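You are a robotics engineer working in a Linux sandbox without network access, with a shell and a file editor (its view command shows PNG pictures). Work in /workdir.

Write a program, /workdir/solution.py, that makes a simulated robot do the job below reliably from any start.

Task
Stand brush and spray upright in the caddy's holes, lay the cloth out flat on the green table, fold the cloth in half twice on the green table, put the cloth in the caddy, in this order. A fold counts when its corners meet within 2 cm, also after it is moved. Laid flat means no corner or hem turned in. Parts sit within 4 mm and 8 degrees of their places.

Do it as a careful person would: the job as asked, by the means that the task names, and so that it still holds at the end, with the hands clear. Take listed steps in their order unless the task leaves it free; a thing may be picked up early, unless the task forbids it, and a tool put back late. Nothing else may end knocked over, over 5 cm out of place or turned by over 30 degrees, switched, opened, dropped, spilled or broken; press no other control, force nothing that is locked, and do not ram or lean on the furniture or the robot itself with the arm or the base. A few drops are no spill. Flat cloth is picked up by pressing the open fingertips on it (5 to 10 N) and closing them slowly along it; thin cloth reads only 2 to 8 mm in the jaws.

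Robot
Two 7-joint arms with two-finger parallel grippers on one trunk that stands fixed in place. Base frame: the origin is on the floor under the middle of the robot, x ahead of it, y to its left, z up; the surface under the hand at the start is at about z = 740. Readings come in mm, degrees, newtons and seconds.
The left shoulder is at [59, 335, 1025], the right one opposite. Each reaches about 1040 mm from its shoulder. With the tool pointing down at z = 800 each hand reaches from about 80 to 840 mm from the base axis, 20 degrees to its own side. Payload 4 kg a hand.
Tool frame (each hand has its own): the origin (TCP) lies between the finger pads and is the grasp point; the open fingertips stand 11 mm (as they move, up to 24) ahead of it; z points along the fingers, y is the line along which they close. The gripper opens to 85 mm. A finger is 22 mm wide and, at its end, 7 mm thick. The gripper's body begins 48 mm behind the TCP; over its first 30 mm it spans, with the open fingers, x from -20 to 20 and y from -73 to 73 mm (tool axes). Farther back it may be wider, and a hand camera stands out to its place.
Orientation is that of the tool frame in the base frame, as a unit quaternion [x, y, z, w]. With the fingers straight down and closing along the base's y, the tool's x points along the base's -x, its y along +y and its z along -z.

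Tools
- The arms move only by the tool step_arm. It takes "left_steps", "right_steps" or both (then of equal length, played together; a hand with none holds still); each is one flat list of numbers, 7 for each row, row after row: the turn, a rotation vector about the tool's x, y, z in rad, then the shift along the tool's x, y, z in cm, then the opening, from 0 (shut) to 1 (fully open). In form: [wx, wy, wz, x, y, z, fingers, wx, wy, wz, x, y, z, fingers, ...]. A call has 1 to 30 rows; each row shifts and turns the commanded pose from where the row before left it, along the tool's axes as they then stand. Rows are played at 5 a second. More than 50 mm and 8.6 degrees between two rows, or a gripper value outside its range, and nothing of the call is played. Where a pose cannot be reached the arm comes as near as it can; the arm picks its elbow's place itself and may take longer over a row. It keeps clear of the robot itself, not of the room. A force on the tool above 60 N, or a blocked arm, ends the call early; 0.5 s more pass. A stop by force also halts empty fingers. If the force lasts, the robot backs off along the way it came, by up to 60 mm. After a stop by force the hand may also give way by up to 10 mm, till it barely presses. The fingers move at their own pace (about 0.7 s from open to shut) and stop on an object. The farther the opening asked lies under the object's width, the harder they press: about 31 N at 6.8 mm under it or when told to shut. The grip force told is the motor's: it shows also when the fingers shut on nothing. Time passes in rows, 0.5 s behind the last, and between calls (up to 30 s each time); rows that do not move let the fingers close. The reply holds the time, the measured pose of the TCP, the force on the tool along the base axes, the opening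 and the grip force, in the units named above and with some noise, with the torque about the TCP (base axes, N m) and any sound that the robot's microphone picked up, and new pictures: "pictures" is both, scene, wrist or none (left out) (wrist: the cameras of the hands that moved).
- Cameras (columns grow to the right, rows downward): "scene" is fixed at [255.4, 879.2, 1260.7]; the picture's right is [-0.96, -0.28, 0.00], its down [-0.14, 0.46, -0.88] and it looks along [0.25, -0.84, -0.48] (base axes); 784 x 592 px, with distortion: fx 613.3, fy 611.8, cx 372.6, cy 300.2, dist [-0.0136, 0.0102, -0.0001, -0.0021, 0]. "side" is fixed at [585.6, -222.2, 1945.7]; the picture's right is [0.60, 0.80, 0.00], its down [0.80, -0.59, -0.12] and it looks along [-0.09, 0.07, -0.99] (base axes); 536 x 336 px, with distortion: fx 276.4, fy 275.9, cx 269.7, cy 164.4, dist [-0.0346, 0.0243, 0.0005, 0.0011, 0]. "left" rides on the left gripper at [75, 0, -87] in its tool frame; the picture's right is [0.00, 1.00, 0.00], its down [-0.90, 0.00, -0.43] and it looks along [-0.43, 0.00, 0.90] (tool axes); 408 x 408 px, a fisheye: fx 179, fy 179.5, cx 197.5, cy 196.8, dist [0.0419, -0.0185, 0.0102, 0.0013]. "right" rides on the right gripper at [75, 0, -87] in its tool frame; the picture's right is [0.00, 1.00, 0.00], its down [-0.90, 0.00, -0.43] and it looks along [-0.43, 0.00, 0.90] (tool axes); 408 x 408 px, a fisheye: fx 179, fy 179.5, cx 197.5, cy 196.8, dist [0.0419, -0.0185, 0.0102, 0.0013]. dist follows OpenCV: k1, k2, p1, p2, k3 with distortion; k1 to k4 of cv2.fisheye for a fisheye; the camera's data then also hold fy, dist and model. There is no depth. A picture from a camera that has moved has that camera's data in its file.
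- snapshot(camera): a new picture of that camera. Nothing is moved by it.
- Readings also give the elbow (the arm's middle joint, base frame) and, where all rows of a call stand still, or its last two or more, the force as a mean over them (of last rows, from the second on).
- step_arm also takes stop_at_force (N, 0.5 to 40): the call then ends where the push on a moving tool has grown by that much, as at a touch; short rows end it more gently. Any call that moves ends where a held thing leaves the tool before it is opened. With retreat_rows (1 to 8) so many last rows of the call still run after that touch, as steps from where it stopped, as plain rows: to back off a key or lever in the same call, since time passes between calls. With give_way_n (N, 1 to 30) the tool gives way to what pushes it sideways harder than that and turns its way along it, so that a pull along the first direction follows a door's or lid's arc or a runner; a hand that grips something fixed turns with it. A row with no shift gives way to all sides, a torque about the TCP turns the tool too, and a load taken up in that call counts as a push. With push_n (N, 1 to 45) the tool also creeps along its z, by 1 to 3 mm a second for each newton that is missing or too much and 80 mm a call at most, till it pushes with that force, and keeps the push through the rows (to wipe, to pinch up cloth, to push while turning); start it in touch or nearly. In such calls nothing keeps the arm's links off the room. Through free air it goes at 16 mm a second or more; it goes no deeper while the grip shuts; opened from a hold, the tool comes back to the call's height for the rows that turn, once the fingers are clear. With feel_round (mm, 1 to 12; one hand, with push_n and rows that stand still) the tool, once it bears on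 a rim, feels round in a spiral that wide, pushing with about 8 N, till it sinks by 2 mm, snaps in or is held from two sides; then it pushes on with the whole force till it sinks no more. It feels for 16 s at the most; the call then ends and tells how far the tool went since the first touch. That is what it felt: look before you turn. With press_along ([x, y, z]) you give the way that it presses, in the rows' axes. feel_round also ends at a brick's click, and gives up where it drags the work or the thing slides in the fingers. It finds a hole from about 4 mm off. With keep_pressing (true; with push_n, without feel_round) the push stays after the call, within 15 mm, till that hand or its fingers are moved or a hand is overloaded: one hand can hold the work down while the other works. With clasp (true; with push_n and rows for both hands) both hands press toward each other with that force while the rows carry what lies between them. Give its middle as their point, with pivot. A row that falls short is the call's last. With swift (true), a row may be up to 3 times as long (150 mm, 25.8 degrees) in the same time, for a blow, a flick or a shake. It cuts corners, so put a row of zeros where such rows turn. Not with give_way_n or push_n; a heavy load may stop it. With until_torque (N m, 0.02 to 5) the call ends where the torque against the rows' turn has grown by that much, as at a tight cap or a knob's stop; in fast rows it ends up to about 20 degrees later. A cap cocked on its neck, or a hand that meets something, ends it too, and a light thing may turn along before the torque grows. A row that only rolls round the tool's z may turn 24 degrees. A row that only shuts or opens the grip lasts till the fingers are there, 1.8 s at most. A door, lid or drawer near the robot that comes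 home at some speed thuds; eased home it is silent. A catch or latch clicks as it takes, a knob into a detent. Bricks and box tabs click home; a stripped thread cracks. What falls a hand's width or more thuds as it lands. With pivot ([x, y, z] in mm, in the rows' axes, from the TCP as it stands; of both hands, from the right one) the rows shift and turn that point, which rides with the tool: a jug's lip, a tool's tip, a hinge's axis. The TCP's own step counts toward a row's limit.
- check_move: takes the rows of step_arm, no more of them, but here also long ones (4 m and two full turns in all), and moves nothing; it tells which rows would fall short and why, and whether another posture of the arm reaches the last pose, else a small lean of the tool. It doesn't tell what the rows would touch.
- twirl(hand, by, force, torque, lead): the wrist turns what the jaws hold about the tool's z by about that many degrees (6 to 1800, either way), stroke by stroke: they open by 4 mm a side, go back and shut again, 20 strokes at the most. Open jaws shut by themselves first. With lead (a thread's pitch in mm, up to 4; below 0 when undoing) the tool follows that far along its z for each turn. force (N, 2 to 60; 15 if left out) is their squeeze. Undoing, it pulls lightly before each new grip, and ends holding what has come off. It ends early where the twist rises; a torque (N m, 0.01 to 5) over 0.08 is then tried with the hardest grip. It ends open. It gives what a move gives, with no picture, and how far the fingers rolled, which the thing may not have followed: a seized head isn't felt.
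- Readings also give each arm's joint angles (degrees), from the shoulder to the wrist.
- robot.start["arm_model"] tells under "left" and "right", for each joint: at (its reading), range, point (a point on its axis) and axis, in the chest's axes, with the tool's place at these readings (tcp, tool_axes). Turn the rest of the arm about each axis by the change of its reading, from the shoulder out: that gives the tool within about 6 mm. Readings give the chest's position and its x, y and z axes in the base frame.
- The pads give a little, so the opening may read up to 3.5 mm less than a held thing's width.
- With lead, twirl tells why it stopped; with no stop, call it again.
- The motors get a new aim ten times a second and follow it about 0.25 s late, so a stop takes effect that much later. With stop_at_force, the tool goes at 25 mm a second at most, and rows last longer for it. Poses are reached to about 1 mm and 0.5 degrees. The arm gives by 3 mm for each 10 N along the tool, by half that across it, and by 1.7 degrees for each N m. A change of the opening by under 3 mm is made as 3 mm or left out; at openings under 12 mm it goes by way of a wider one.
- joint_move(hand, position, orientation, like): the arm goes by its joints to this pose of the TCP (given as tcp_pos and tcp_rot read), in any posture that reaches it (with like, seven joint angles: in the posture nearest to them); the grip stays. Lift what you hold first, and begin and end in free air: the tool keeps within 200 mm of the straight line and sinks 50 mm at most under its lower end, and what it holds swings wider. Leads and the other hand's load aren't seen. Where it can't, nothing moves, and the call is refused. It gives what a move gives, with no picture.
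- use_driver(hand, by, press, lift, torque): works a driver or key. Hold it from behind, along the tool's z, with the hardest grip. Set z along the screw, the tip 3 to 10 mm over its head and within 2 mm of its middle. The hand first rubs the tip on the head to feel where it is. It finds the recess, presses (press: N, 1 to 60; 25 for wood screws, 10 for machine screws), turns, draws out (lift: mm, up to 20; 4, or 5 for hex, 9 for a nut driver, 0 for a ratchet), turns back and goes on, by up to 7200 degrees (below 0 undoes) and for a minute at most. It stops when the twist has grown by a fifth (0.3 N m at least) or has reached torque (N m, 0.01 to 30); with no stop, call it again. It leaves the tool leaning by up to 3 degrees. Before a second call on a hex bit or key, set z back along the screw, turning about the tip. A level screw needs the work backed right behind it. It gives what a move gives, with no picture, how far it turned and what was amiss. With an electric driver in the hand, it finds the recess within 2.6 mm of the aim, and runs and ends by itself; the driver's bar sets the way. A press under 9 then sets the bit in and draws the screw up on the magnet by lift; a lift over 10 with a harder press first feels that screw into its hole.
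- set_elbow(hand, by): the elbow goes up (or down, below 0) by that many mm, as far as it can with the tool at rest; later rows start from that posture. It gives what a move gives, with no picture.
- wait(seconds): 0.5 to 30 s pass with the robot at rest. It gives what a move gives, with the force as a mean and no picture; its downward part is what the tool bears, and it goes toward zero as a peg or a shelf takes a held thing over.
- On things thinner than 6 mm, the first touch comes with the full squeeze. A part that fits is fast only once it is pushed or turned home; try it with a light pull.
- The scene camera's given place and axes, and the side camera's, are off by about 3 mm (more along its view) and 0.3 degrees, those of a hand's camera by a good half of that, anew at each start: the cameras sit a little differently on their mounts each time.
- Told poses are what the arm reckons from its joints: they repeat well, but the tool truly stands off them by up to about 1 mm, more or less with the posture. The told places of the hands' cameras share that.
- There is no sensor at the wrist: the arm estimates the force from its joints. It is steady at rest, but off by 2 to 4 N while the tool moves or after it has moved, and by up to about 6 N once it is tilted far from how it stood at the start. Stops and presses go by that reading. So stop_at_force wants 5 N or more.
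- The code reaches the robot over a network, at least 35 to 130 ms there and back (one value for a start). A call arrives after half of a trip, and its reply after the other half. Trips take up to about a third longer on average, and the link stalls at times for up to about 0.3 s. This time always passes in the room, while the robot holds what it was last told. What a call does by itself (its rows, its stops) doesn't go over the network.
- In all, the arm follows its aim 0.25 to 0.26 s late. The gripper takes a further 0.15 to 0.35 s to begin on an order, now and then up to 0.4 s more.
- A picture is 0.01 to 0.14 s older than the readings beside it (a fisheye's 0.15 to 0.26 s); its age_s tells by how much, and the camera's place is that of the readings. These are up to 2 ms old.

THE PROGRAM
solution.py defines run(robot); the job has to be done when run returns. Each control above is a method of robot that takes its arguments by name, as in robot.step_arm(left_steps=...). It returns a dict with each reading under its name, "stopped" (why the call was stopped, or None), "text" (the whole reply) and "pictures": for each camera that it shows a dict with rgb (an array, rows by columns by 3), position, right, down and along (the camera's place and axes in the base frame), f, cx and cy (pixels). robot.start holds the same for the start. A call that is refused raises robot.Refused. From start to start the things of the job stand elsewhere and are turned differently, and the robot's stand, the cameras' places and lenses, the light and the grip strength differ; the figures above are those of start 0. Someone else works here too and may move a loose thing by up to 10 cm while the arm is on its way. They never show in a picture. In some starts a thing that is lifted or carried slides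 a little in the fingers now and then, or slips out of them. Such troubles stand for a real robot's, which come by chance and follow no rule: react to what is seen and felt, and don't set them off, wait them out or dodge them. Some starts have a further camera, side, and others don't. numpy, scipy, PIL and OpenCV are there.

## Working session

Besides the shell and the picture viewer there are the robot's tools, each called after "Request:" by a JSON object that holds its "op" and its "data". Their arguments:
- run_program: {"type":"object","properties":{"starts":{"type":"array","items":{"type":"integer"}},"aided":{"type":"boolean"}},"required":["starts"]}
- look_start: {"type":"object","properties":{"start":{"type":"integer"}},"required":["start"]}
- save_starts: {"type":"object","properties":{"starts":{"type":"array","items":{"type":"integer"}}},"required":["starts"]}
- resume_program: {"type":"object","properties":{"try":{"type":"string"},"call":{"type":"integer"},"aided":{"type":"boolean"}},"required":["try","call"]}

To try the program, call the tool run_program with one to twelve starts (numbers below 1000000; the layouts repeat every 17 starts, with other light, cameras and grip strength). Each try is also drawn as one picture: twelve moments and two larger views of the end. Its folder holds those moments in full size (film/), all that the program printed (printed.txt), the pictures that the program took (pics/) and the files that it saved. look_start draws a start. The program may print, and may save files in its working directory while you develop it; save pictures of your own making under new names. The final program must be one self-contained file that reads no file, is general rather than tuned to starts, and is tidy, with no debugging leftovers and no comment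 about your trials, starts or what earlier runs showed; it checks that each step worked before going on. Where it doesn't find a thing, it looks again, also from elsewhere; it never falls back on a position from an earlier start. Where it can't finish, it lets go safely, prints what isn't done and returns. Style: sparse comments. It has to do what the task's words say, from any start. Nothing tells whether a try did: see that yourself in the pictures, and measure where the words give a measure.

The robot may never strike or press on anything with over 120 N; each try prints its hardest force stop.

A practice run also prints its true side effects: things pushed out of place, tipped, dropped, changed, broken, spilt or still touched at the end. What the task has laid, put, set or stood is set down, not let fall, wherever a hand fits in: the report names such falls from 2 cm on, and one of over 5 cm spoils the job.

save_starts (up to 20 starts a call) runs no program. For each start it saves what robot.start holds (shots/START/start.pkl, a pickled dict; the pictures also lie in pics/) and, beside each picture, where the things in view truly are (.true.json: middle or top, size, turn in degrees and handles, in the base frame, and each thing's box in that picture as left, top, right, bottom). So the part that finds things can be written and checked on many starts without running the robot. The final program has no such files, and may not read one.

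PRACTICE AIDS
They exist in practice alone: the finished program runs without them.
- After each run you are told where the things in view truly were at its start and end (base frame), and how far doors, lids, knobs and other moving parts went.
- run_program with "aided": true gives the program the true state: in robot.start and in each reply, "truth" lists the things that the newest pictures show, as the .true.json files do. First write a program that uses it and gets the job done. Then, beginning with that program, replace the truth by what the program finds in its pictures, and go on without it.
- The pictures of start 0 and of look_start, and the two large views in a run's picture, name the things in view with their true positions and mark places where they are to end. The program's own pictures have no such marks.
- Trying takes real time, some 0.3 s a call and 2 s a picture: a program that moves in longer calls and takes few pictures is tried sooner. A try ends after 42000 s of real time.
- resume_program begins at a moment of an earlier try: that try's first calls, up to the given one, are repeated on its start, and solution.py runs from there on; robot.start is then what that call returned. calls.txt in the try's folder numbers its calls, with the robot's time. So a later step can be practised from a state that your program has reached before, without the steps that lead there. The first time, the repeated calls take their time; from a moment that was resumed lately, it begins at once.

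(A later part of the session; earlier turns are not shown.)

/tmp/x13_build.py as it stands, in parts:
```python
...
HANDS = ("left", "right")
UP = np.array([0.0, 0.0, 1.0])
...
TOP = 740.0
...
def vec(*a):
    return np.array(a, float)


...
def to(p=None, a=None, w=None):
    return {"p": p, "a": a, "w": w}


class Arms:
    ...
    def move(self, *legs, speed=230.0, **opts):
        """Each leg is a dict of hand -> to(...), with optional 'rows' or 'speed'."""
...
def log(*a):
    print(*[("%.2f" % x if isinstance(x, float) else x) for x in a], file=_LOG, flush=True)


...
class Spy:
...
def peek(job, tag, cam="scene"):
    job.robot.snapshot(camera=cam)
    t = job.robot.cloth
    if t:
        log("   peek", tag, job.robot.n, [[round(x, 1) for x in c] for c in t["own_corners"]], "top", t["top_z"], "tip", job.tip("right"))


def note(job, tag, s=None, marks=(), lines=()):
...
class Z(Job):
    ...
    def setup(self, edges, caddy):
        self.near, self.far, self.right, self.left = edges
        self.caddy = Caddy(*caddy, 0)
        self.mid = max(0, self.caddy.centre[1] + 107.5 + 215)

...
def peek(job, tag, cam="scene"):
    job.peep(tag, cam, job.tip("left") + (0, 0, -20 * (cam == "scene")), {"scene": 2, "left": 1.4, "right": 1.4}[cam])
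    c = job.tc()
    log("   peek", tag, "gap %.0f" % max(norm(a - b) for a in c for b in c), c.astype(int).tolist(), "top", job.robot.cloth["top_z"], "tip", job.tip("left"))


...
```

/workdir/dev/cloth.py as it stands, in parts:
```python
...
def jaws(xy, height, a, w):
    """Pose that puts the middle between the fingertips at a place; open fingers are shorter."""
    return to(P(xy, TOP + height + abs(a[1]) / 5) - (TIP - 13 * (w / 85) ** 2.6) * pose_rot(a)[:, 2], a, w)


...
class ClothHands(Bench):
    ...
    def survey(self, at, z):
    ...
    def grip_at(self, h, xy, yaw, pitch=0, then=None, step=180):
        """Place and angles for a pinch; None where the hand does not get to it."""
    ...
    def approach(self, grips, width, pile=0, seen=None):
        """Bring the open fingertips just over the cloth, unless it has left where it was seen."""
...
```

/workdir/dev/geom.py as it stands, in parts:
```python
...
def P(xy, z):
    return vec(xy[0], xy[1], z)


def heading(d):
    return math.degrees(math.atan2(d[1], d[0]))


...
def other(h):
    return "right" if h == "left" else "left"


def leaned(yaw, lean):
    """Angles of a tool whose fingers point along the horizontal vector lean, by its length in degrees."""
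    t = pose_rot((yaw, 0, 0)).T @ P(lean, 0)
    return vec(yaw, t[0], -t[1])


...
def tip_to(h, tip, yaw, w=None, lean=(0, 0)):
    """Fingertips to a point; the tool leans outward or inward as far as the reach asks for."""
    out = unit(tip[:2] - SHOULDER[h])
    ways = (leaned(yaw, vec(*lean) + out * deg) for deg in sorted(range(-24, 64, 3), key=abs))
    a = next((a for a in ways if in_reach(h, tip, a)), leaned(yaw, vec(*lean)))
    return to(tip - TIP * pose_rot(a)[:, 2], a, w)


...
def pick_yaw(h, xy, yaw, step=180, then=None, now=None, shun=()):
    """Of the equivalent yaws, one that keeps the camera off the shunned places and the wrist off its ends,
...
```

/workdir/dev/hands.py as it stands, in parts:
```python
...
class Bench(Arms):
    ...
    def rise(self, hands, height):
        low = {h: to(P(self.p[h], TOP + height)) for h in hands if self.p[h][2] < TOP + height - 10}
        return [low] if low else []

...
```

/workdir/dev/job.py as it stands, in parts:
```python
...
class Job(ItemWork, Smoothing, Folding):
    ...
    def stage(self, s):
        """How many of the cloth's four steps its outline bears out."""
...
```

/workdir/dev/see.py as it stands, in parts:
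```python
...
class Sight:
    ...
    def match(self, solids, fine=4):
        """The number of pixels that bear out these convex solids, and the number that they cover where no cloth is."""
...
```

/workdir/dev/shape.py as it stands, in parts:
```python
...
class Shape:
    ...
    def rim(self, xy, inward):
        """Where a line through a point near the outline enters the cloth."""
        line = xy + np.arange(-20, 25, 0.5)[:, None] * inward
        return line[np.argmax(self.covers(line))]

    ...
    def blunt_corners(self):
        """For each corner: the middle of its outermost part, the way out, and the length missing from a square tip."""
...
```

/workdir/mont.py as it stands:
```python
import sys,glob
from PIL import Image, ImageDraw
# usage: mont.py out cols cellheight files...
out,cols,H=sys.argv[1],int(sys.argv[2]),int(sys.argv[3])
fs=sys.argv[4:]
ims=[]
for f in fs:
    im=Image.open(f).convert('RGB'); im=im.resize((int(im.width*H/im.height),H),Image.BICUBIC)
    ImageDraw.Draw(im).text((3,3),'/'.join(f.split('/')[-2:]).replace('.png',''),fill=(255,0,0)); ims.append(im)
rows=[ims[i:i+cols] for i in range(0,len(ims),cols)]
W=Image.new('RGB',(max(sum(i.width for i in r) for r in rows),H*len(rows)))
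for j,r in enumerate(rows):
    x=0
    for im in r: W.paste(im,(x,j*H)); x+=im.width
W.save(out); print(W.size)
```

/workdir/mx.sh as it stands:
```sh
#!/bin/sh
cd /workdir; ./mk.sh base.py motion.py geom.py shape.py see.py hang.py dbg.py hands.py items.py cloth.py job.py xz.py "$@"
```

View /tmp/m.png

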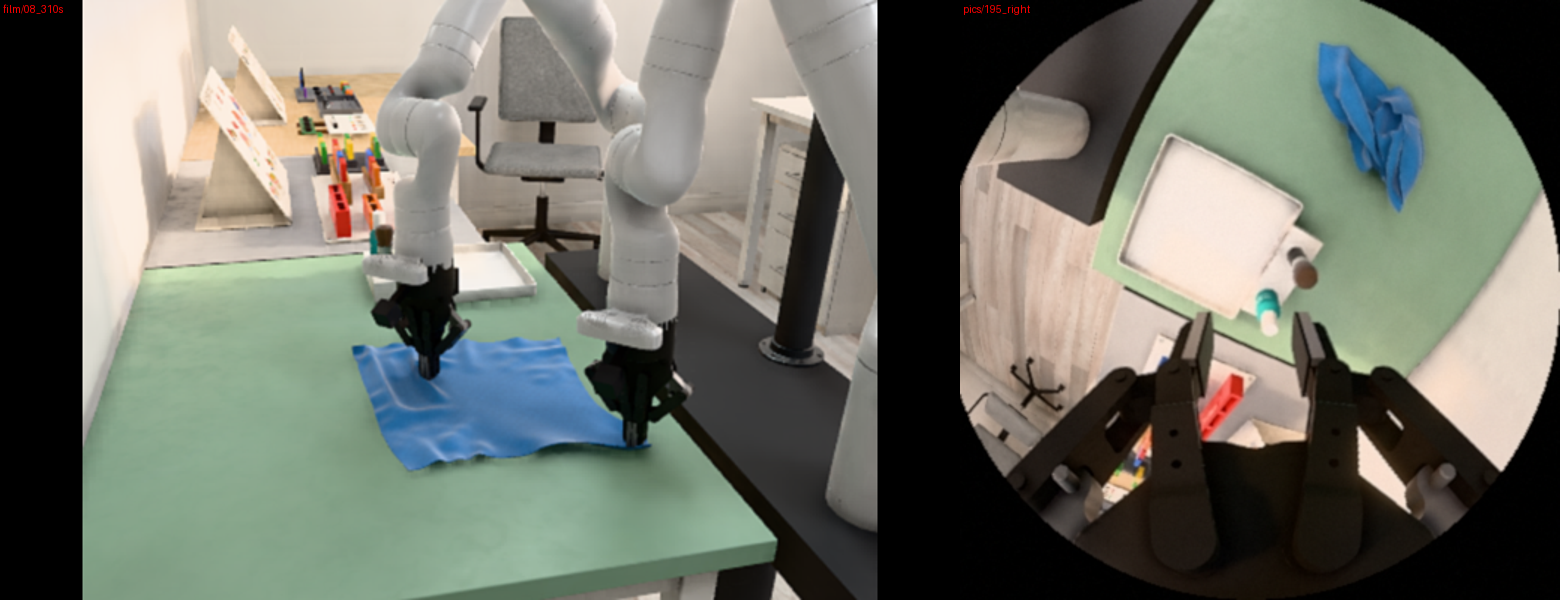

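```bash
cd /workdir; cat > /tmp/s2.py <<'E'
import re,glob,numpy as np
for f in sorted(glob.glob('/workdir/runs/04[0-9]_start*/log.txt')+glob.glob('/workdir/runs/05*_start*/log.txt')):
    st=[];cur=None
    for l in open(f):
        l=l.strip()
        m=re.match(r'stage\? area (\S+)',l)
        if m: cur={'a':float(m.group(1)),'sl':None,'B':None,'act':None,'st':None}; st.append(cur)
        elif cur and l.startswith('slack'):
            a,b=re.findall(r'\[(.*?)\]',l); cur['sl']=eval(a); cur['B']=eval(b)
        elif cur and l.startswith('==') and not cur['act']: cur['act']=l.split()[2]; cur['n']=l.split()[1]
        elif cur and l.startswith('stroke'): cur['st']=[int(x) for x in re.split('[@/]',l.split()[1])]
    for p,q in zip(st,st[1:]):
        if p['st'] and (q['a']<p['a']-0.04 or (p['sl'] and p['st'][0]+0 not in p['sl'] and p['st'][0]+1 not in p['sl'])):
            print(f.split('/')[3],p['n'],'%.2f'%p['a'],p['sl'],p['B'],p['st'],'->','%.2f'%q['a'],q['B'])
E
python3 /tmp/s2.py
cat > dev/x16.py <<'E'


def run(robot):
    robot = Spy(robot)
    job = Z(robot)
    job.setup((184, 880, -534, 346), (346.5, -384))
    s = job.survey(vec(415, 5), 1.5)
    end, out, missing = max(s.blunt_corners(), key=lambda c: c[2])
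    end = s.rim(end, -out)
    hold, start, stop = end - out * (235 + missing), end - out * (missing + 14), end + out * (missing + 2)
    note(job, "wipe", s, lines=[(hold, start, stop)])
    self, h = job, "left"
    spots = {h: start, other(h): hold}
    yaws = {k: pick_yaw(k, xy, heading(out) + 90, now=self.a[k][0]) for k, xy in spots.items()}

    def at(height, spots=spots):
        return {k: tip_to(k, P(xy, TOP + height), yaws[k], 0) for k, xy in spots.items()}
    self.move(*self.rise(HANDS, 90), at(110), at(24), {**at(6), "speed": 100})
    self.move({other(h): to(), "rows": 3}, push_n=15, keep_pressing=True)
    self.move({h: to(), "rows": 3}, at(6, {h: stop}), push_n=6, speed=80)
    peek(job, "out", "left")
    self.move({h: to(self.p[h] - P(out, 0) * 7), "speed": 20})
    peek(job, "back", "left")
    self.move({h: to(self.p[h] + UP * 4), "speed": 5}, {h: to(self.p[h] + UP * 20)})
    peek(job, "up", "left")
    self.move(*self.rise(HANDS, 70), {k: to(w=40) for k in HANDS})
    s = job.survey(vec(415, 5), 1.5)
    job.stage(s)
    note(job, "end0", s)
E
./mx.sh x16.py
```

```text
049_start105 11 0.94 (8, 10, 14, 2, 8, 10) (2, -3, -1, 3) [29, 89] -> 0.95 (2, -2, 1, 2)
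049_start106 15 0.97 (11, 4, 3, 6, 2, 1) (4, 1, 3, 1) [25, -90] -> 0.98 (3, 0, 2, 1)
049_start107 09 0.95 (7, 11, 8, 4, 5, 4) (2, -1, -2, 2) [23, 91] -> 0.95 (2, -2, 0, 2)
049_start109 10 0.99 (-4, 3, 6, 0, 0, 2) (0, -1, 0, 2) [21, 93] -> 0.99 (-1, 0, 3, 1)
049_start109 12 0.99 (-1, 2, 2, 3, -1, -3) (-1, 0, 3, 1) [21, 4] -> 0.99 (-1, 0, 2, 2)
049_start110 27 0.95 (4, 7, 3, 12, 8, 5) (4, 0, 0, -2) [31, 86] -> 0.96 (4, 0, 0, -1)
049_start110 29 0.96 (8, 7, -1, 2, 7, 6) (4, 0, 0, -1) [21, 85] -> 0.96 (4, 0, 0, 0)
049_start110 31 0.96 (8, 10, 0, -1, 5, 7) (4, 0, 0, 0) [18, -94] -> 0.96 (2, 0, 0, -1)
049_start110 33 0.96 (6, 8, 0, 3, 5, 7) (2, 0, 0, -1) [25, 173] -> 0.96 (4, -1, 0, 0)
049_start111 13 0.96 (4, 4, 8, 7, 5, 5) (2, 2, 1, 1) [24, -91] -> 0.96 (2, 1, 1, -1)
049_start113 10 0.95 (7, 7, 8, 9, 9, 6) (0, 0, 2, 1) [28, 77] -> 0.96 (0, 0, 2, 1)
049_start115 23 0.97 (4, 4, 3, 8, 3, 5) (5, 2, 3, 3) [27, -91] -> 0.98 (4, 2, 2, 2)
049_start115 25 0.98 (1, 2, 6, 5, 2, 5) (4, 2, 2, 2) [20, 177] -> 0.97 (2, 2, 3, 3)
049_start116 16 0.95 (16, 12, 6, 7, 5, 3) (-1, 0, 0, 1) [35, 1] -> 0.93 (-2, 0, 1, 0)
052_start133 01 0.91 (15, 14, 40, 16, 9, 9) (-1, 2, 0, 20) [44, 133, 37] -> 0.24 None
ok
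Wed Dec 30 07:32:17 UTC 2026
```

Request:
{"op": "resume_program", "data": {"try": "051_start133", "call": 150, "aided": true}}

```text
start 133: the program ran to its end; ended at 315 s after 15 calls; force stops 0; side effects: none; picture: runs/053_start133/film.png
truly, at the start (base frame, mm): dusting brush middle [618.0, -302.0, 797.0], turned -117.0 degrees; screen spray middle [629.0, -483.0, 796.0], turned 160.0 degrees; cloth middle [357.0, 169.0, 758.0], its own corners [[446.0, 123.0, 741.0], [355.0, 143.0, 741.0], [292.0, 143.0, 749.0], [425.0, 87.0, 741.0]], 21% lying open; green table top [535.0, -90.0, 740.0], turned -90.0 degrees; caddy top [345.0, -380.0, 744.0], turned -90.0 degrees; caddy middle [370.0, -380.0, 757.0], turned -90.0 degrees
truly, at the end (base frame, mm): dusting brush middle [478.0, -340.0, 801.0], turned -117.0 degrees; screen spray middle [477.0, -420.0, 800.0], turned 161.0 degrees; cloth middle [414.0, 11.0, 742.0], its own corners [[256.0, -124.0, 745.0], [563.0, -140.0, 752.0], [547.0, 165.0, 744.0], [291.0, 143.0, 753.0]], 89% lying open; green table top [535.0, -90.0, 740.0], turned -90.0 degrees; caddy top [345.0, -380.0, 744.0], turned -90.0 degrees; caddy middle [370.0, -380.0, 757.0], turned -90.0 degrees
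```

```bash
cd /workdir; d=$(ls -d runs/* | tail -1); cut -c1-260 $d/log.txt; cd $d; python3 ../../mont.py /tmp/m.png 3 420 tiles.png 02_end0.png
```

```text
  #1 t=299.9  | l [339.9, 4.8, 1073.2] F[1.0, 0.6, -0.7] w85.3 g0.0 j[70, 17, 29, 83, -8, 82, -41] | r [400.5, -330.0, 1040.3] F[-0.7, -4.0, 1.4] w40.1 g0.0 j[-36, 8, -41, 101, 5, 73, 114]
== 01 wipe call=3 t=299.9 real=6 true [[261, -147, 745], [568, -145, 752], [564, 159, 744], [307, 122, 746]] top 752.0 open 0.94
     area 1.005 whole True [[ 261.9 -142.3] a92 r[305, 273] b1.1 w0.97] [[558.7 157.9] a101 r[265, 177] b0.6 w0.55]
  #4 t=303.8  | l [310.9, 115.8, 768.8] F[1.2, 1.4, 1.5] w0.0 g28.0 j[56, 34, 22, 129, -34, 22, -50] | r [461.9, -45.5, 769.2] F[-0.6, -0.8, 2.3] w0.0 g29.6 j[31, 45, -6, 96, 7, 39, 3]
  #5 t=304.9 {'push_n': 15, 'keep_pressing': True} | r [462.9, -45.1, 765.3] F[-1.5, -2.3, 13.1] w0.0 g29.7 j[31, 45, -6, 97, 7, 38, 3]
  #6 t=307.0 {'push_n': 6} | l [272.5, 155.3, 765.2] F[6.3, -0.7, 5.5] w0.0 g28.4 j[50, 32, 14, 139, -38, 12, -44]
   peek out gap 415 [[255, -116, 745], [559, -136, 752], [536, 164, 744], [270, 161, 741]] top 756.00 tip [272.8 155.1 741.2]
  #8 t=308.1  | l [276.0, 151.5, 765.1] F[1.4, 2.6, 4.9] w0.0 g27.9 j[51, 32, 15, 138, -38, 13, -45]
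   peek back gap 410 [[254, -116, 745], [560, -136, 752], [536, 165, 744], [273, 157, 741]] top 756.00 tip [276.2 151.4 741.1]
  #10 t=309.8  | l [275.9, 151.8, 783.0] F[0.5, 0.8, -0.7] w0.0 g27.8 j[56, 29, 21, 138, -34, 18, -48]
   peek up gap 413 [[256, -123, 745], [562, -139, 752], [547, 165, 744], [274, 157, 758]] top 758.00 tip [276.1 151.8 759. ]
  #12 t=311.4  | l [276.2, 151.9, 810.1] F[-0.7, 2.2, -0.6] w40.1 g0.1 j[62, 24, 28, 136, -28, 24, -53] | r [461.8, -45.4, 802.6] F[-1.4, -0.9, 0.1] w40.1 g0.2 j[31, 42, -7, 95, 6, 44, 3]
  #13 t=315.0  | l [339.5, 5.4, 1073.4] F[-0.1, 2.4, -1.3] w85.3 g0.1 j[70, 17, 29, 83, -8, 82, -41] | r [398.3, -330.7, 1039.2] F[-1.3, -0.5, 1.3] w40.1 g0.0 j[-40, 8, -46, 102, 6, 72, 113]
   stage? area 0.870 stray 10.6 skew 24.9 whole True [270.1 288.3 302.8 309.5] gaps [257. 269. 306. 307. 393. 410.] open 0.89
   slack [16, 27, 42, 26, 17, 7] [-1, 2, 0, 16]
== 02 end0 call=15 t=315.0 real=72 true [[256, -124, 745], [563, -140, 752], [547, 165, 744], [291, 143, 753]] top 757.0 open 0.89
     area 0.959 whole True [[ 257.2 -119.7] a91 r[249, 157] b1.1 w0.97] [[541.7 162.8] a102 r[233, 181] b0.5 w0.53]
(2117, 420)
```

View /tmp/m.png

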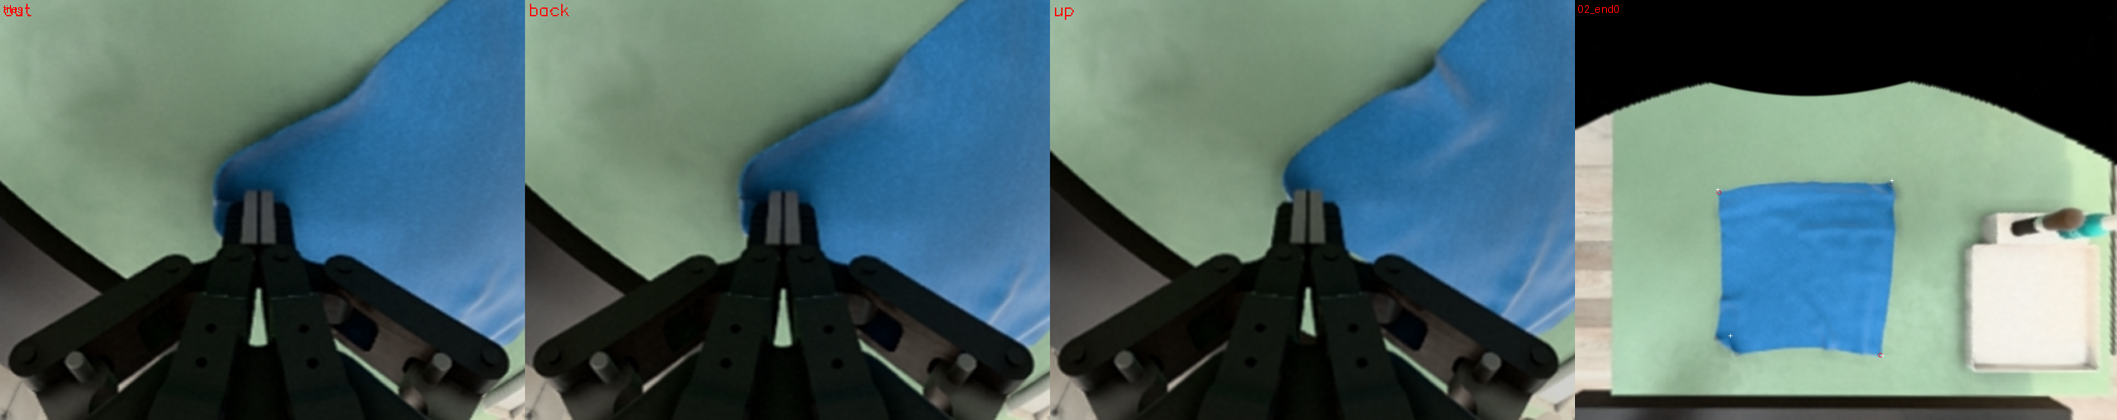

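```bash
cd /workdir; cat > dev/x16.py <<'E'


def run(robot):
    robot = Spy(robot)
    self = job = Z(robot)
    job.setup((184, 880, -534, 346), (346.5, -384))
    h = "left"
    for k in range(2):
        s = job.survey(vec(415, 5), 1.5)
        job.stage(s)
        end, out, missing = max(s.blunt_corners(), key=lambda c: c[2])
        end = s.rim(end, -out)
        start = end - out * (missing + 27)
        note(job, "wipe", s, lines=[(start, start, end)])
        if missing < 6:
            return
        xy, a = self.grip_at(h, start, heading(out) + 90)
        self.approach({h: (xy, a)}, 12)
        peek(job, "at", h)
        self.move({h: to(), "rows": 3}, push_n=9)
        p = self.p[h]
        legs = [{h: to(p + P(out * (w - 12) / 2, -13 * (w / 85) ** 2.6), w=w)} for w in np.linspace(12, 84, 9)[1:]]
        self.move(*legs[:4], {"rows": 1}, push_n=9)
        peek(job, "half", h)
        self.move(*legs[4:], {"rows": 2}, push_n=9)
        peek(job, "out", h)
        self.move({h: to(self.p[h] + UP * 30)})
        peek(job, "up", h)
    s = job.survey(vec(415, 5), 1.5)
    job.stage(s)
    note(job, "end0", s)
E
./mx.sh x16.py
```

```text
ok
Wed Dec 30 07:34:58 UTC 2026
```

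Request:
{"op": "resume_program", "data": {"try": "051_start133", "call": 150, "aided": true}}

```text
start 133: the program ran to its end; ended at 324 s after 29 calls; force stops 0; side effects: none; picture: runs/054_start133/film.png
truly, at the start (base frame, mm): dusting brush middle [618.0, -302.0, 797.0], turned -117.0 degrees; screen spray middle [629.0, -483.0, 796.0], turned 160.0 degrees; cloth middle [357.0, 169.0, 758.0], its own corners [[446.0, 123.0, 741.0], [355.0, 143.0, 741.0], [292.0, 143.0, 749.0], [425.0, 87.0, 741.0]], 21% lying open; green table top [535.0, -90.0, 740.0], turned -90.0 degrees; caddy top [345.0, -380.0, 744.0], turned -90.0 degrees; caddy middle [370.0, -380.0, 757.0], turned -90.0 degrees
truly, at the end (base frame, mm): dusting brush middle [478.0, -340.0, 801.0], turned -117.0 degrees; screen spray middle [477.0, -420.0, 800.0], turned 161.0 degrees; cloth middle [392.0, 37.0, 742.0], its own corners [[234.0, -117.0, 745.0], [541.0, -112.0, 752.0], [539.0, 192.0, 744.0], [261.0, 174.0, 766.0]], 97% lying open; green table top [535.0, -90.0, 740.0], turned -90.0 degrees; caddy top [345.0, -380.0, 744.0], turned -90.0 degrees; caddy middle [370.0, -380.0, 757.0], turned -90.0 degrees
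```

```bash
cd /workdir; d=$(ls -d runs/* | tail -1); cut -c1-200 $d/log.txt | grep -v "area 0\|area 1"; cd $d; cp tiles.png /tmp/m.png
```

```text
  #1 t=299.9  | l [339.8, 5.4, 1072.6] F[0.5, -0.9, -0.4] w85.3 g0.0 j[70, 17, 29, 83, -8, 82, -41] | r [400.4, -330.0, 1040.3] F[-0.5, -3.8, 1.5] w40.1 g0.0 j[-36, 8, -41, 101, 5, 73, 114]
   slack [15, 14, 39, 21, 10, 9] [-2, 2, 1, 20]
== 01 wipe call=3 t=299.9 real=6 true [[261, -147, 745], [568, -145, 752], [564, 159, 744], [307, 122, 746]] top 752.0 open 0.94
  #4 t=302.5  | l [319.4, 107.8, 786.1] F[0.5, -0.1, 0.2] w11.6 g0.0 j[60, 33, 27, 126, -32, 27, -52] | r [400.3, -330.1, 1040.4] F[-0.5, -3.8, 2.1] w40.1 g0.0 j[-36, 8, -41, 101, 5, 73, 114]
  #5 t=303.3  | l [318.5, 106.2, 767.5] F[-0.1, 0.8, 1.3] w11.6 g0.0 j[58, 35, 23, 127, -34, 24, -50]
   peek at gap 431 [[261, -147, 745], [568, -145, 752], [564, 159, 744], [307, 122, 746]] top 752.00 tip [318.5 106.2 743.5]
  #7 t=304.6 {'push_n': 9} | l [318.6, 105.9, 765.4] F[1.5, 1.6, 8.2] w11.6 g0.0 j[57, 36, 23, 127, -35, 23, -49]
  #8 t=306.1 {'push_n': 9} | l [307.7, 117.7, 762.0] F[4.0, -0.5, 9.1] w49.0 g0.8 j[55, 35, 20, 130, -36, 20, -47]
   peek half gap 432 [[261, -147, 745], [567, -144, 752], [565, 160, 744], [289, 142, 742]] top 752.00 tip [307.9 117.6 738. ]
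  #10 t=308.0 {'push_n': 9} | l [292.8, 132.6, 752.1] F[1.8, 0.3, 8.9] w85.3 g4.0 j[52, 35, 16, 134, -39, 14, -44]
   peek out gap 433 [[248, -133, 745], [554, -128, 752], [552, 175, 744], [263, 168, 741]] top 752.00 tip [292.9 132.5 728.1]
  #12 t=308.9  | l [292.0, 133.0, 779.3] F[0.3, 1.0, -1.5] w84.0 g0.1 j[58, 31, 23, 133, -34, 21, -48] stopped in row 1 (left hand): the held thing left the tool; the commanded pose is now the measure
   peek up gap 433 [[248, -132, 745], [553, -128, 752], [552, 176, 744], [275, 159, 754]] top 761.00 tip [292.  133.  755.3]
  #14 t=311.6  | l [340.5, 5.1, 1073.5] F[0.8, 1.5, -0.7] w84.0 g0.2 j[72, 17, 32, 83, -9, 83, -40] | r [400.3, -329.9, 1040.3] F[-1.2, -3.6, 1.6] w40.1 g0.1 j[-36, 8, -41, 101, 5, 73, 114]
   slack [14, 11, 23, 7, 8, 10] [-1, 3, 1, 13]
== 02 wipe call=16 t=311.6 real=59 true [[248, -132, 745], [553, -128, 752], [552, 176, 744], [274, 159, 754]] top 761.0 open 0.96
  #17 t=314.2  | l [289.2, 139.3, 784.6] F[1.1, 0.8, -0.4] w11.9 g0.1 j[58, 30, 24, 134, -34, 21, -48] | r [399.4, -329.9, 1040.1] F[-0.5, -2.9, 1.5] w40.1 g0.0 j[-36, 8, -41, 101, 6, 73, 114]
  #18 t=315.0  | l [289.1, 138.3, 768.2] F[-0.8, -0.3, 0.7] w11.9 g0.1 j[55, 33, 20, 135, -37, 18, -46]
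   peek at gap 433 [[248, -132, 745], [553, -128, 752], [552, 176, 744], [274, 159, 754]] top 761.00 tip [289.1 138.3 744.2]
  #20 t=316.3 {'push_n': 9} | l [289.0, 137.5, 765.6] F[1.5, 1.7, 5.9] w11.9 g0.0 j[54, 33, 19, 135, -38, 17, -45]
  #21 t=317.9 {'push_n': 9} | l [277.8, 149.5, 762.0] F[1.8, -1.8, 7.9] w48.3 g1.3 j[50, 32, 15, 138, -40, 12, -42]
   peek half gap 434 [[239, -123, 745], [545, -116, 752], [541, 188, 744], [255, 178, 754]] top 755.00 tip [278.  149.3 738. ]
  #23 t=319.8 {'push_n': 9} | l [262.9, 164.1, 751.8] F[1.7, -0.6, 10.8] w85.3 g3.8 j[44, 34, 7, 142, -43, 6, -39]
   peek out gap 436 [[234, -117, 745], [541, -112, 752], [539, 192, 744], [232, 195, 740]] top 752.00 tip [263.  164.  727.8]
  #25 t=320.8  | l [262.4, 164.3, 779.0] F[1.6, 1.6, 1.3] w84.0 g0.1 j[52, 28, 17, 141, -34, 14, -48] stopped in row 1 (left hand): the held thing left the tool; the commanded pose is now the measured
   peek up gap 434 [[234, -117, 745], [541, -112, 752], [539, 192, 744], [260, 175, 766]] top 766.00 tip [262.4 164.3 755. ]
  #27 t=323.7  | l [340.4, 5.6, 1073.1] F[1.1, 1.0, -0.4] w84.0 g0.1 j[68, 17, 27, 83, -8, 82, -42] | r [399.6, -330.0, 1040.0] F[-0.5, -2.0, 0.9] w40.1 g0.0 j[-36, 8, -41, 101, 6, 73, 114]
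   slack [15, 11, 19, 8, 7, 10] [-2, 3, 0, 10]
== 03 end0 call=29 t=323.7 real=115 true [[234, -117, 745], [541, -112, 752], [539, 192, 744], [261, 174, 766]] top 766.0 open 0.97
```

View /tmp/m.png

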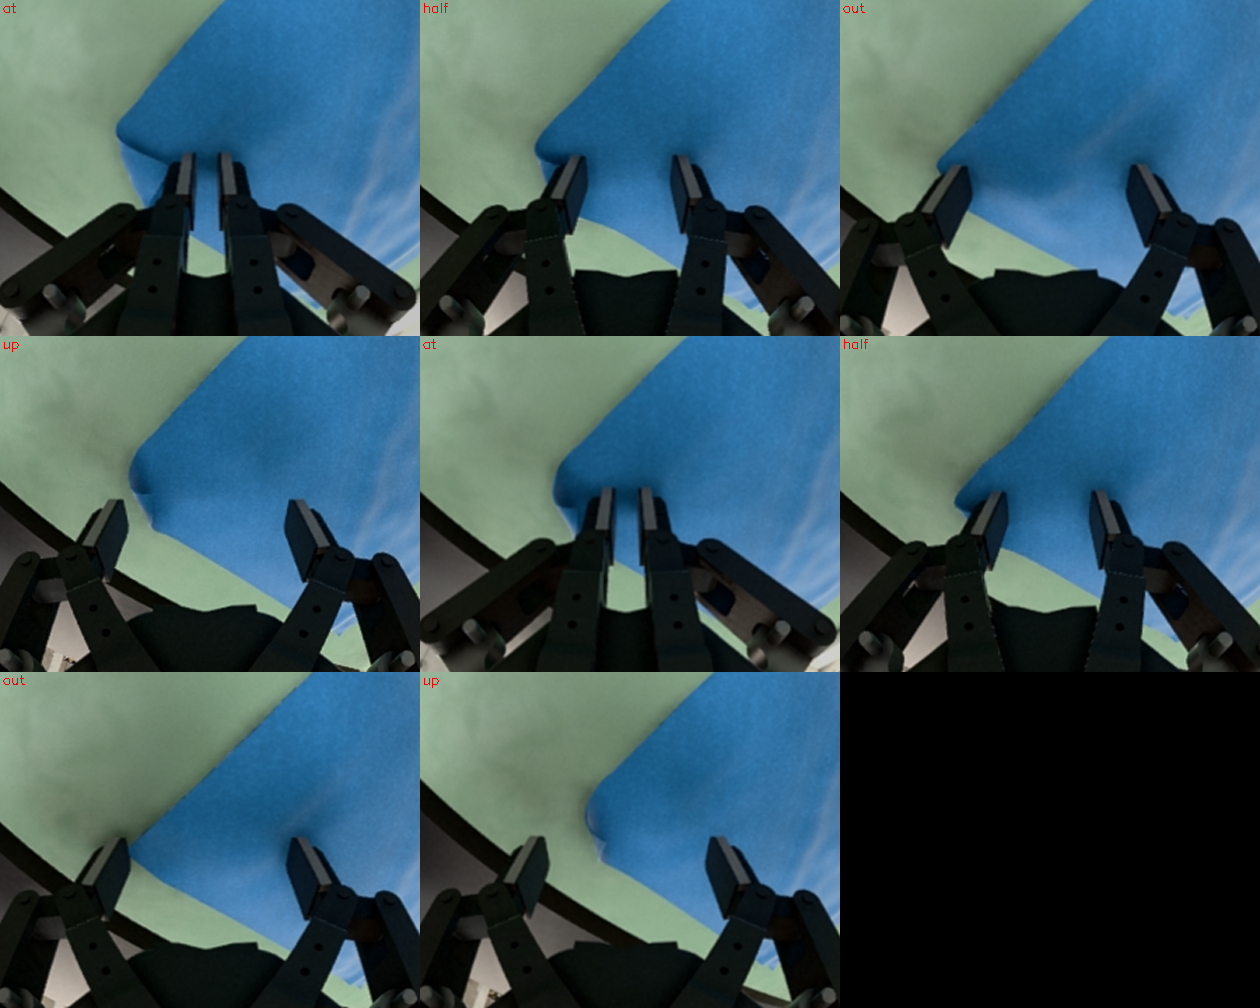

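```bash
cd /workdir; cat > dev/x16.py <<'E'


def run(robot):
    robot = Spy(robot)
    self = job = Z(robot)
    job.setup((184, 880, -534, 346), (346.5, -384))
    h = "left"
    for k in range(3):
        s = job.survey(vec(415, 5), 1.5)
        job.stage(s)
        end, out, missing = max(s.blunt_corners(), key=lambda c: c[2])
        end = s.rim(end, -out)
        start = end - out * (missing + 27)
        note(job, "wipe", s, lines=[(start, start, end)])
        if missing < 4:
            return
        xy, a = self.grip_at(h, start, heading(out) + 90)
        a = a + leaned(a[0], out * 1.5) * (0, 1, 1)
        self.approach({h: (xy, a)}, 12)
        self.move({h: to(), "rows": 3}, push_n=9)
        p = self.p[h]
        wide = min(84, 2 * missing + 44)
        legs = [{h: to(p + P(out * (w - 12) / 2, -13 * (w / 85) ** 2.6), w=w)} for w in np.linspace(12, wide, 9)[1:]]
        self.move(*legs, {"rows": 2}, push_n=9)
        peek(job, "out", h)
        self.move({h: to(), "rows": 28}, push_n=9)
        self.move({h: to(), "rows": 28}, push_n=9)
        self.move({h: to(self.p[h] + UP * 30)})
        peek(job, "up", h)
    s = job.survey(vec(415, 5), 1.5)
    job.stage(s)
    note(job, "end0", s)
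E
./mx.sh x16.py
```

```text
ok
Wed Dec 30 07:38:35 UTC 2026
```

Request:
{"op": "resume_program", "data": {"try": "051_start133", "call": 150, "aided": true}}

```text
start 133: the program ran to its end; ended at 370 s after 39 calls; force stops 0; side effects: none; picture: runs/055_start133/film.png
truly, at the start (base frame, mm): dusting brush middle [618.0, -302.0, 797.0], turned -117.0 degrees; screen spray middle [629.0, -483.0, 796.0], turned 160.0 degrees; cloth middle [357.0, 169.0, 758.0], its own corners [[446.0, 123.0, 741.0], [355.0, 143.0, 741.0], [292.0, 143.0, 749.0], [425.0, 87.0, 741.0]], 21% lying open; green table top [535.0, -90.0, 740.0], turned -90.0 degrees; caddy top [345.0, -380.0, 744.0], turned -90.0 degrees; caddy middle [370.0, -380.0, 757.0], turned -90.0 degrees
truly, at the end (base frame, mm): dusting brush middle [478.0, -340.0, 801.0], turned -117.0 degrees; screen spray middle [477.0, -420.0, 800.0], turned 161.0 degrees; cloth middle [391.0, 31.0, 742.0], its own corners [[233.0, -122.0, 746.0], [539.0, -120.0, 752.0], [540.0, 184.0, 744.0], [250.0, 180.0, 767.0]], 96% lying open; green table top [535.0, -90.0, 740.0], turned -90.0 degrees; caddy top [345.0, -380.0, 744.0], turned -90.0 degrees; caddy middle [370.0, -380.0, 757.0], turned -90.0 degrees
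```

```bash
cd /workdir; d=$(ls -d runs/* | tail -1); cut -c1-200 $d/log.txt | grep -v "area 0\|area 1\|^  #"; cd $d; cp tiles.png /tmp/m.png
```

```text
   slack [15, 14, 40, 16, 9, 9] [-2, 2, 1, 21]
== 01 wipe call=3 t=299.9 real=7 true [[261, -147, 745], [568, -145, 752], [564, 159, 744], [307, 122, 746]] top 752.0 open 0.94
   peek out gap 431 [[261, -147, 745], [568, -145, 752], [564, 159, 744], [284, 142, 768]] top 768.00 tip [295.7 130.2 728.3]
   peek up gap 431 [[261, -147, 745], [567, -145, 752], [565, 159, 744], [280, 146, 768]] top 768.00 tip [294.8 131.5 752.7]
   slack [15, 12, 19, 12, 8, 9] [-2, 2, 1, 8]
== 02 wipe call=15 t=323.0 real=135 true [[261, -147, 745], [567, -145, 752], [565, 159, 744], [280, 146, 768]] top 768.0 open 0.95
   peek out gap 434 [[247, -135, 745], [554, -132, 752], [553, 172, 744], [249, 177, 750]] top 752.00 tip [281.7 144.7 734.4]
   peek up gap 433 [[237, -126, 746], [543, -123, 752], [543, 181, 744], [248, 178, 783]] top 783.00 tip [280.1 146.5 762.1]
   slack [14, 8, 19, 9, 8, 10] [-2, 3, 1, 11]
== 03 wipe call=27 t=346.1 real=277 true [[233, -122, 746], [539, -120, 752], [540, 184, 744], [260, 171, 769]] top 769.0 open 0.96
   peek out gap 433 [[233, -122, 746], [539, -120, 752], [540, 184, 744], [250, 179, 767]] top 767.00 tip [256.3 169.2 734.8]
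   peek up gap 433 [[233, -122, 746], [539, -120, 752], [540, 184, 744], [250, 180, 767]] top 767.00 tip [255.1 170.8 761.6]
   slack [15, 10, 15, 7, 8, 10] [-2, 2, 1, 1]
== 04 end0 call=39 t=369.6 real=398 true [[233, -122, 746], [539, -120, 752], [540, 184, 744], [250, 180, 767]] top 767.0 open 0.96
```

View /tmp/m.png

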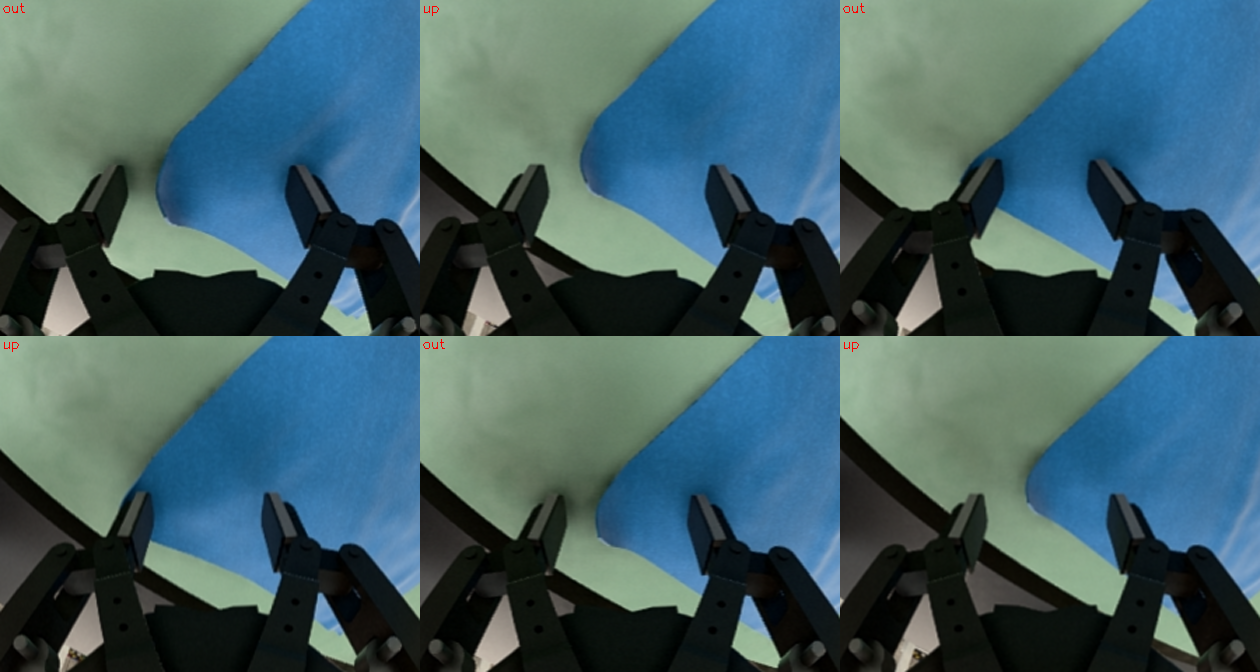

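```bash
cd /workdir; cat > dev/x16.py <<'E'


def run(robot):
    robot = Spy(robot)
    self = job = Z(robot)
    job.setup((184, 880, -534, 346), (346.5, -384))
    h = "left"
    s = job.survey(vec(415, 5), 1.5)
    job.stage(s)
    end, out, missing = max(s.blunt_corners(), key=lambda c: c[2])
    end = s.rim(end, -out)
    start = end - out * (missing + 27)
    note(job, "wipe", s, lines=[(start, start, end)])
    xy, a0 = self.grip_at(h, start, heading(out) + 90)
    a = a0 + leaned(a0[0], out * 1.5) * (0, 1, 1)
    self.approach({h: (xy, a)}, 12)
    self.move({h: to(), "rows": 3}, push_n=9)
    p = self.p[h]
    legs = [{h: to(p + P(out * (w - 12) / 2, -13 * (w / 85) ** 2.6), w=w)} for w in np.linspace(12, 84, 9)[1:]]
    self.move(*legs, {"rows": 2}, push_n=9)
    self.move({h: to(self.p[h] + UP * 40)})
    peek(job, "up", h)
    for narrow in (18, 12, 6):
        self.approach({h: (end - out * 34, a0)}, 32)
        self.move({h: jaws(end - out * 3, 4, a0, 32)}, speed=60)
        self.move({h: to(), "rows": 3}, push_n=7)
        peek(job, "on", h)
        self.move(*[{h: to(w=w)} for w in np.linspace(32, narrow, 4)], {"rows": 2}, push_n=7)
        peek(job, "ridge", h)
        self.move({h: to(w=32)}, {"rows": 2}, {h: to(self.p[h] + UP * 45)})
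        peek(job, "up", h)
    s = job.survey(vec(415, 5), 1.5)
    job.stage(s)
    note(job, "end0", s)
E
./mx.sh x16.py
```

```text
ok
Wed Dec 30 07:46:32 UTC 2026
```

Request:
{"op": "resume_program", "data": {"try": "051_start133", "call": 150, "aided": true}}

```text
start 133: the program ran to its end; ended at 340 s after 39 calls; force stops 0; side effects: none; picture: runs/056_start133/film.png
truly, at the start (base frame, mm): dusting brush middle [618.0, -302.0, 797.0], turned -117.0 degrees; screen spray middle [629.0, -483.0, 796.0], turned 160.0 degrees; cloth middle [357.0, 169.0, 758.0], its own corners [[446.0, 123.0, 741.0], [355.0, 143.0, 741.0], [292.0, 143.0, 749.0], [425.0, 87.0, 741.0]], 21% lying open; green table top [535.0, -90.0, 740.0], turned -90.0 degrees; caddy top [345.0, -380.0, 744.0], turned -90.0 degrees; caddy middle [370.0, -380.0, 757.0], turned -90.0 degrees
truly, at the end (base frame, mm): dusting brush middle [478.0, -340.0, 801.0], turned -117.0 degrees; screen spray middle [477.0, -420.0, 800.0], turned 161.0 degrees; cloth middle [399.0, 26.0, 742.0], its own corners [[241.0, -127.0, 745.0], [545.0, -123.0, 752.0], [547.0, 180.0, 744.0], [257.0, 168.0, 759.0]], 96% lying open; green table top [535.0, -90.0, 740.0], turned -90.0 degrees; caddy top [345.0, -380.0, 744.0], turned -90.0 degrees; caddy middle [370.0, -380.0, 757.0], turned -90.0 degrees
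```

```bash
cd /workdir; d=$(ls -d runs/* | tail -1); cut -c1-200 $d/log.txt | grep -v "area 0\|area 1\|^  #"; cd $d; cp tiles.png /tmp/m.png
```

```text
   slack [15, 14, 40, 16, 10, 8] [-2, 2, 1, 21]
== 01 wipe call=3 t=299.9 real=6 true [[261, -147, 745], [568, -145, 752], [564, 159, 744], [307, 122, 746]] top 752.0 open 0.94
   peek up gap 431 [[261, -147, 745], [568, -145, 752], [564, 159, 744], [279, 147, 768]] top 768.00 tip [294.6 130.9 766.5]
   peek on gap 433 [[258, -145, 745], [563, -141, 752], [564, 162, 744], [259, 165, 749]] top 753.00 tip [289.1 137.7 740.8]
   peek ridge gap 434 [[253, -141, 745], [558, -137, 752], [560, 166, 744], [264, 161, 749]] top 752.00 tip [288.9 138.  741.7]
   peek up gap 434 [[253, -141, 745], [558, -137, 752], [560, 166, 744], [261, 164, 756]] top 756.00 tip [288.2 137.9 784.8]
   peek on gap 434 [[253, -141, 745], [558, -137, 752], [560, 166, 744], [258, 166, 750]] top 752.00 tip [288.  137.8 740.6]
   peek ridge gap 433 [[247, -134, 745], [552, -132, 752], [555, 171, 744], [265, 160, 749]] top 754.00 tip [288.1 138.1 741.5]
   peek up gap 433 [[248, -134, 745], [552, -132, 752], [555, 171, 744], [261, 164, 758]] top 758.00 tip [288.2 137.9 783.5]
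   peek on gap 433 [[247, -134, 745], [552, -132, 752], [555, 171, 744], [260, 165, 762]] top 762.00 tip [289.2 137.7 740.6]
   peek ridge gap 433 [[241, -127, 745], [545, -123, 752], [547, 180, 744], [268, 157, 760]] top 760.00 tip [289.3 137.5 741.4]
   peek up gap 433 [[241, -127, 745], [545, -123, 752], [547, 180, 744], [257, 168, 759]] top 759.00 tip [288.8 137.4 783.5]
   slack [17, 10, 21, 17, 6, 10] [-2, 2, 0, 0]
== 02 end0 call=39 t=339.9 real=176 true [[241, -127, 745], [545, -123, 752], [547, 180, 744], [257, 168, 759]] top 759.0 open 0.96
```

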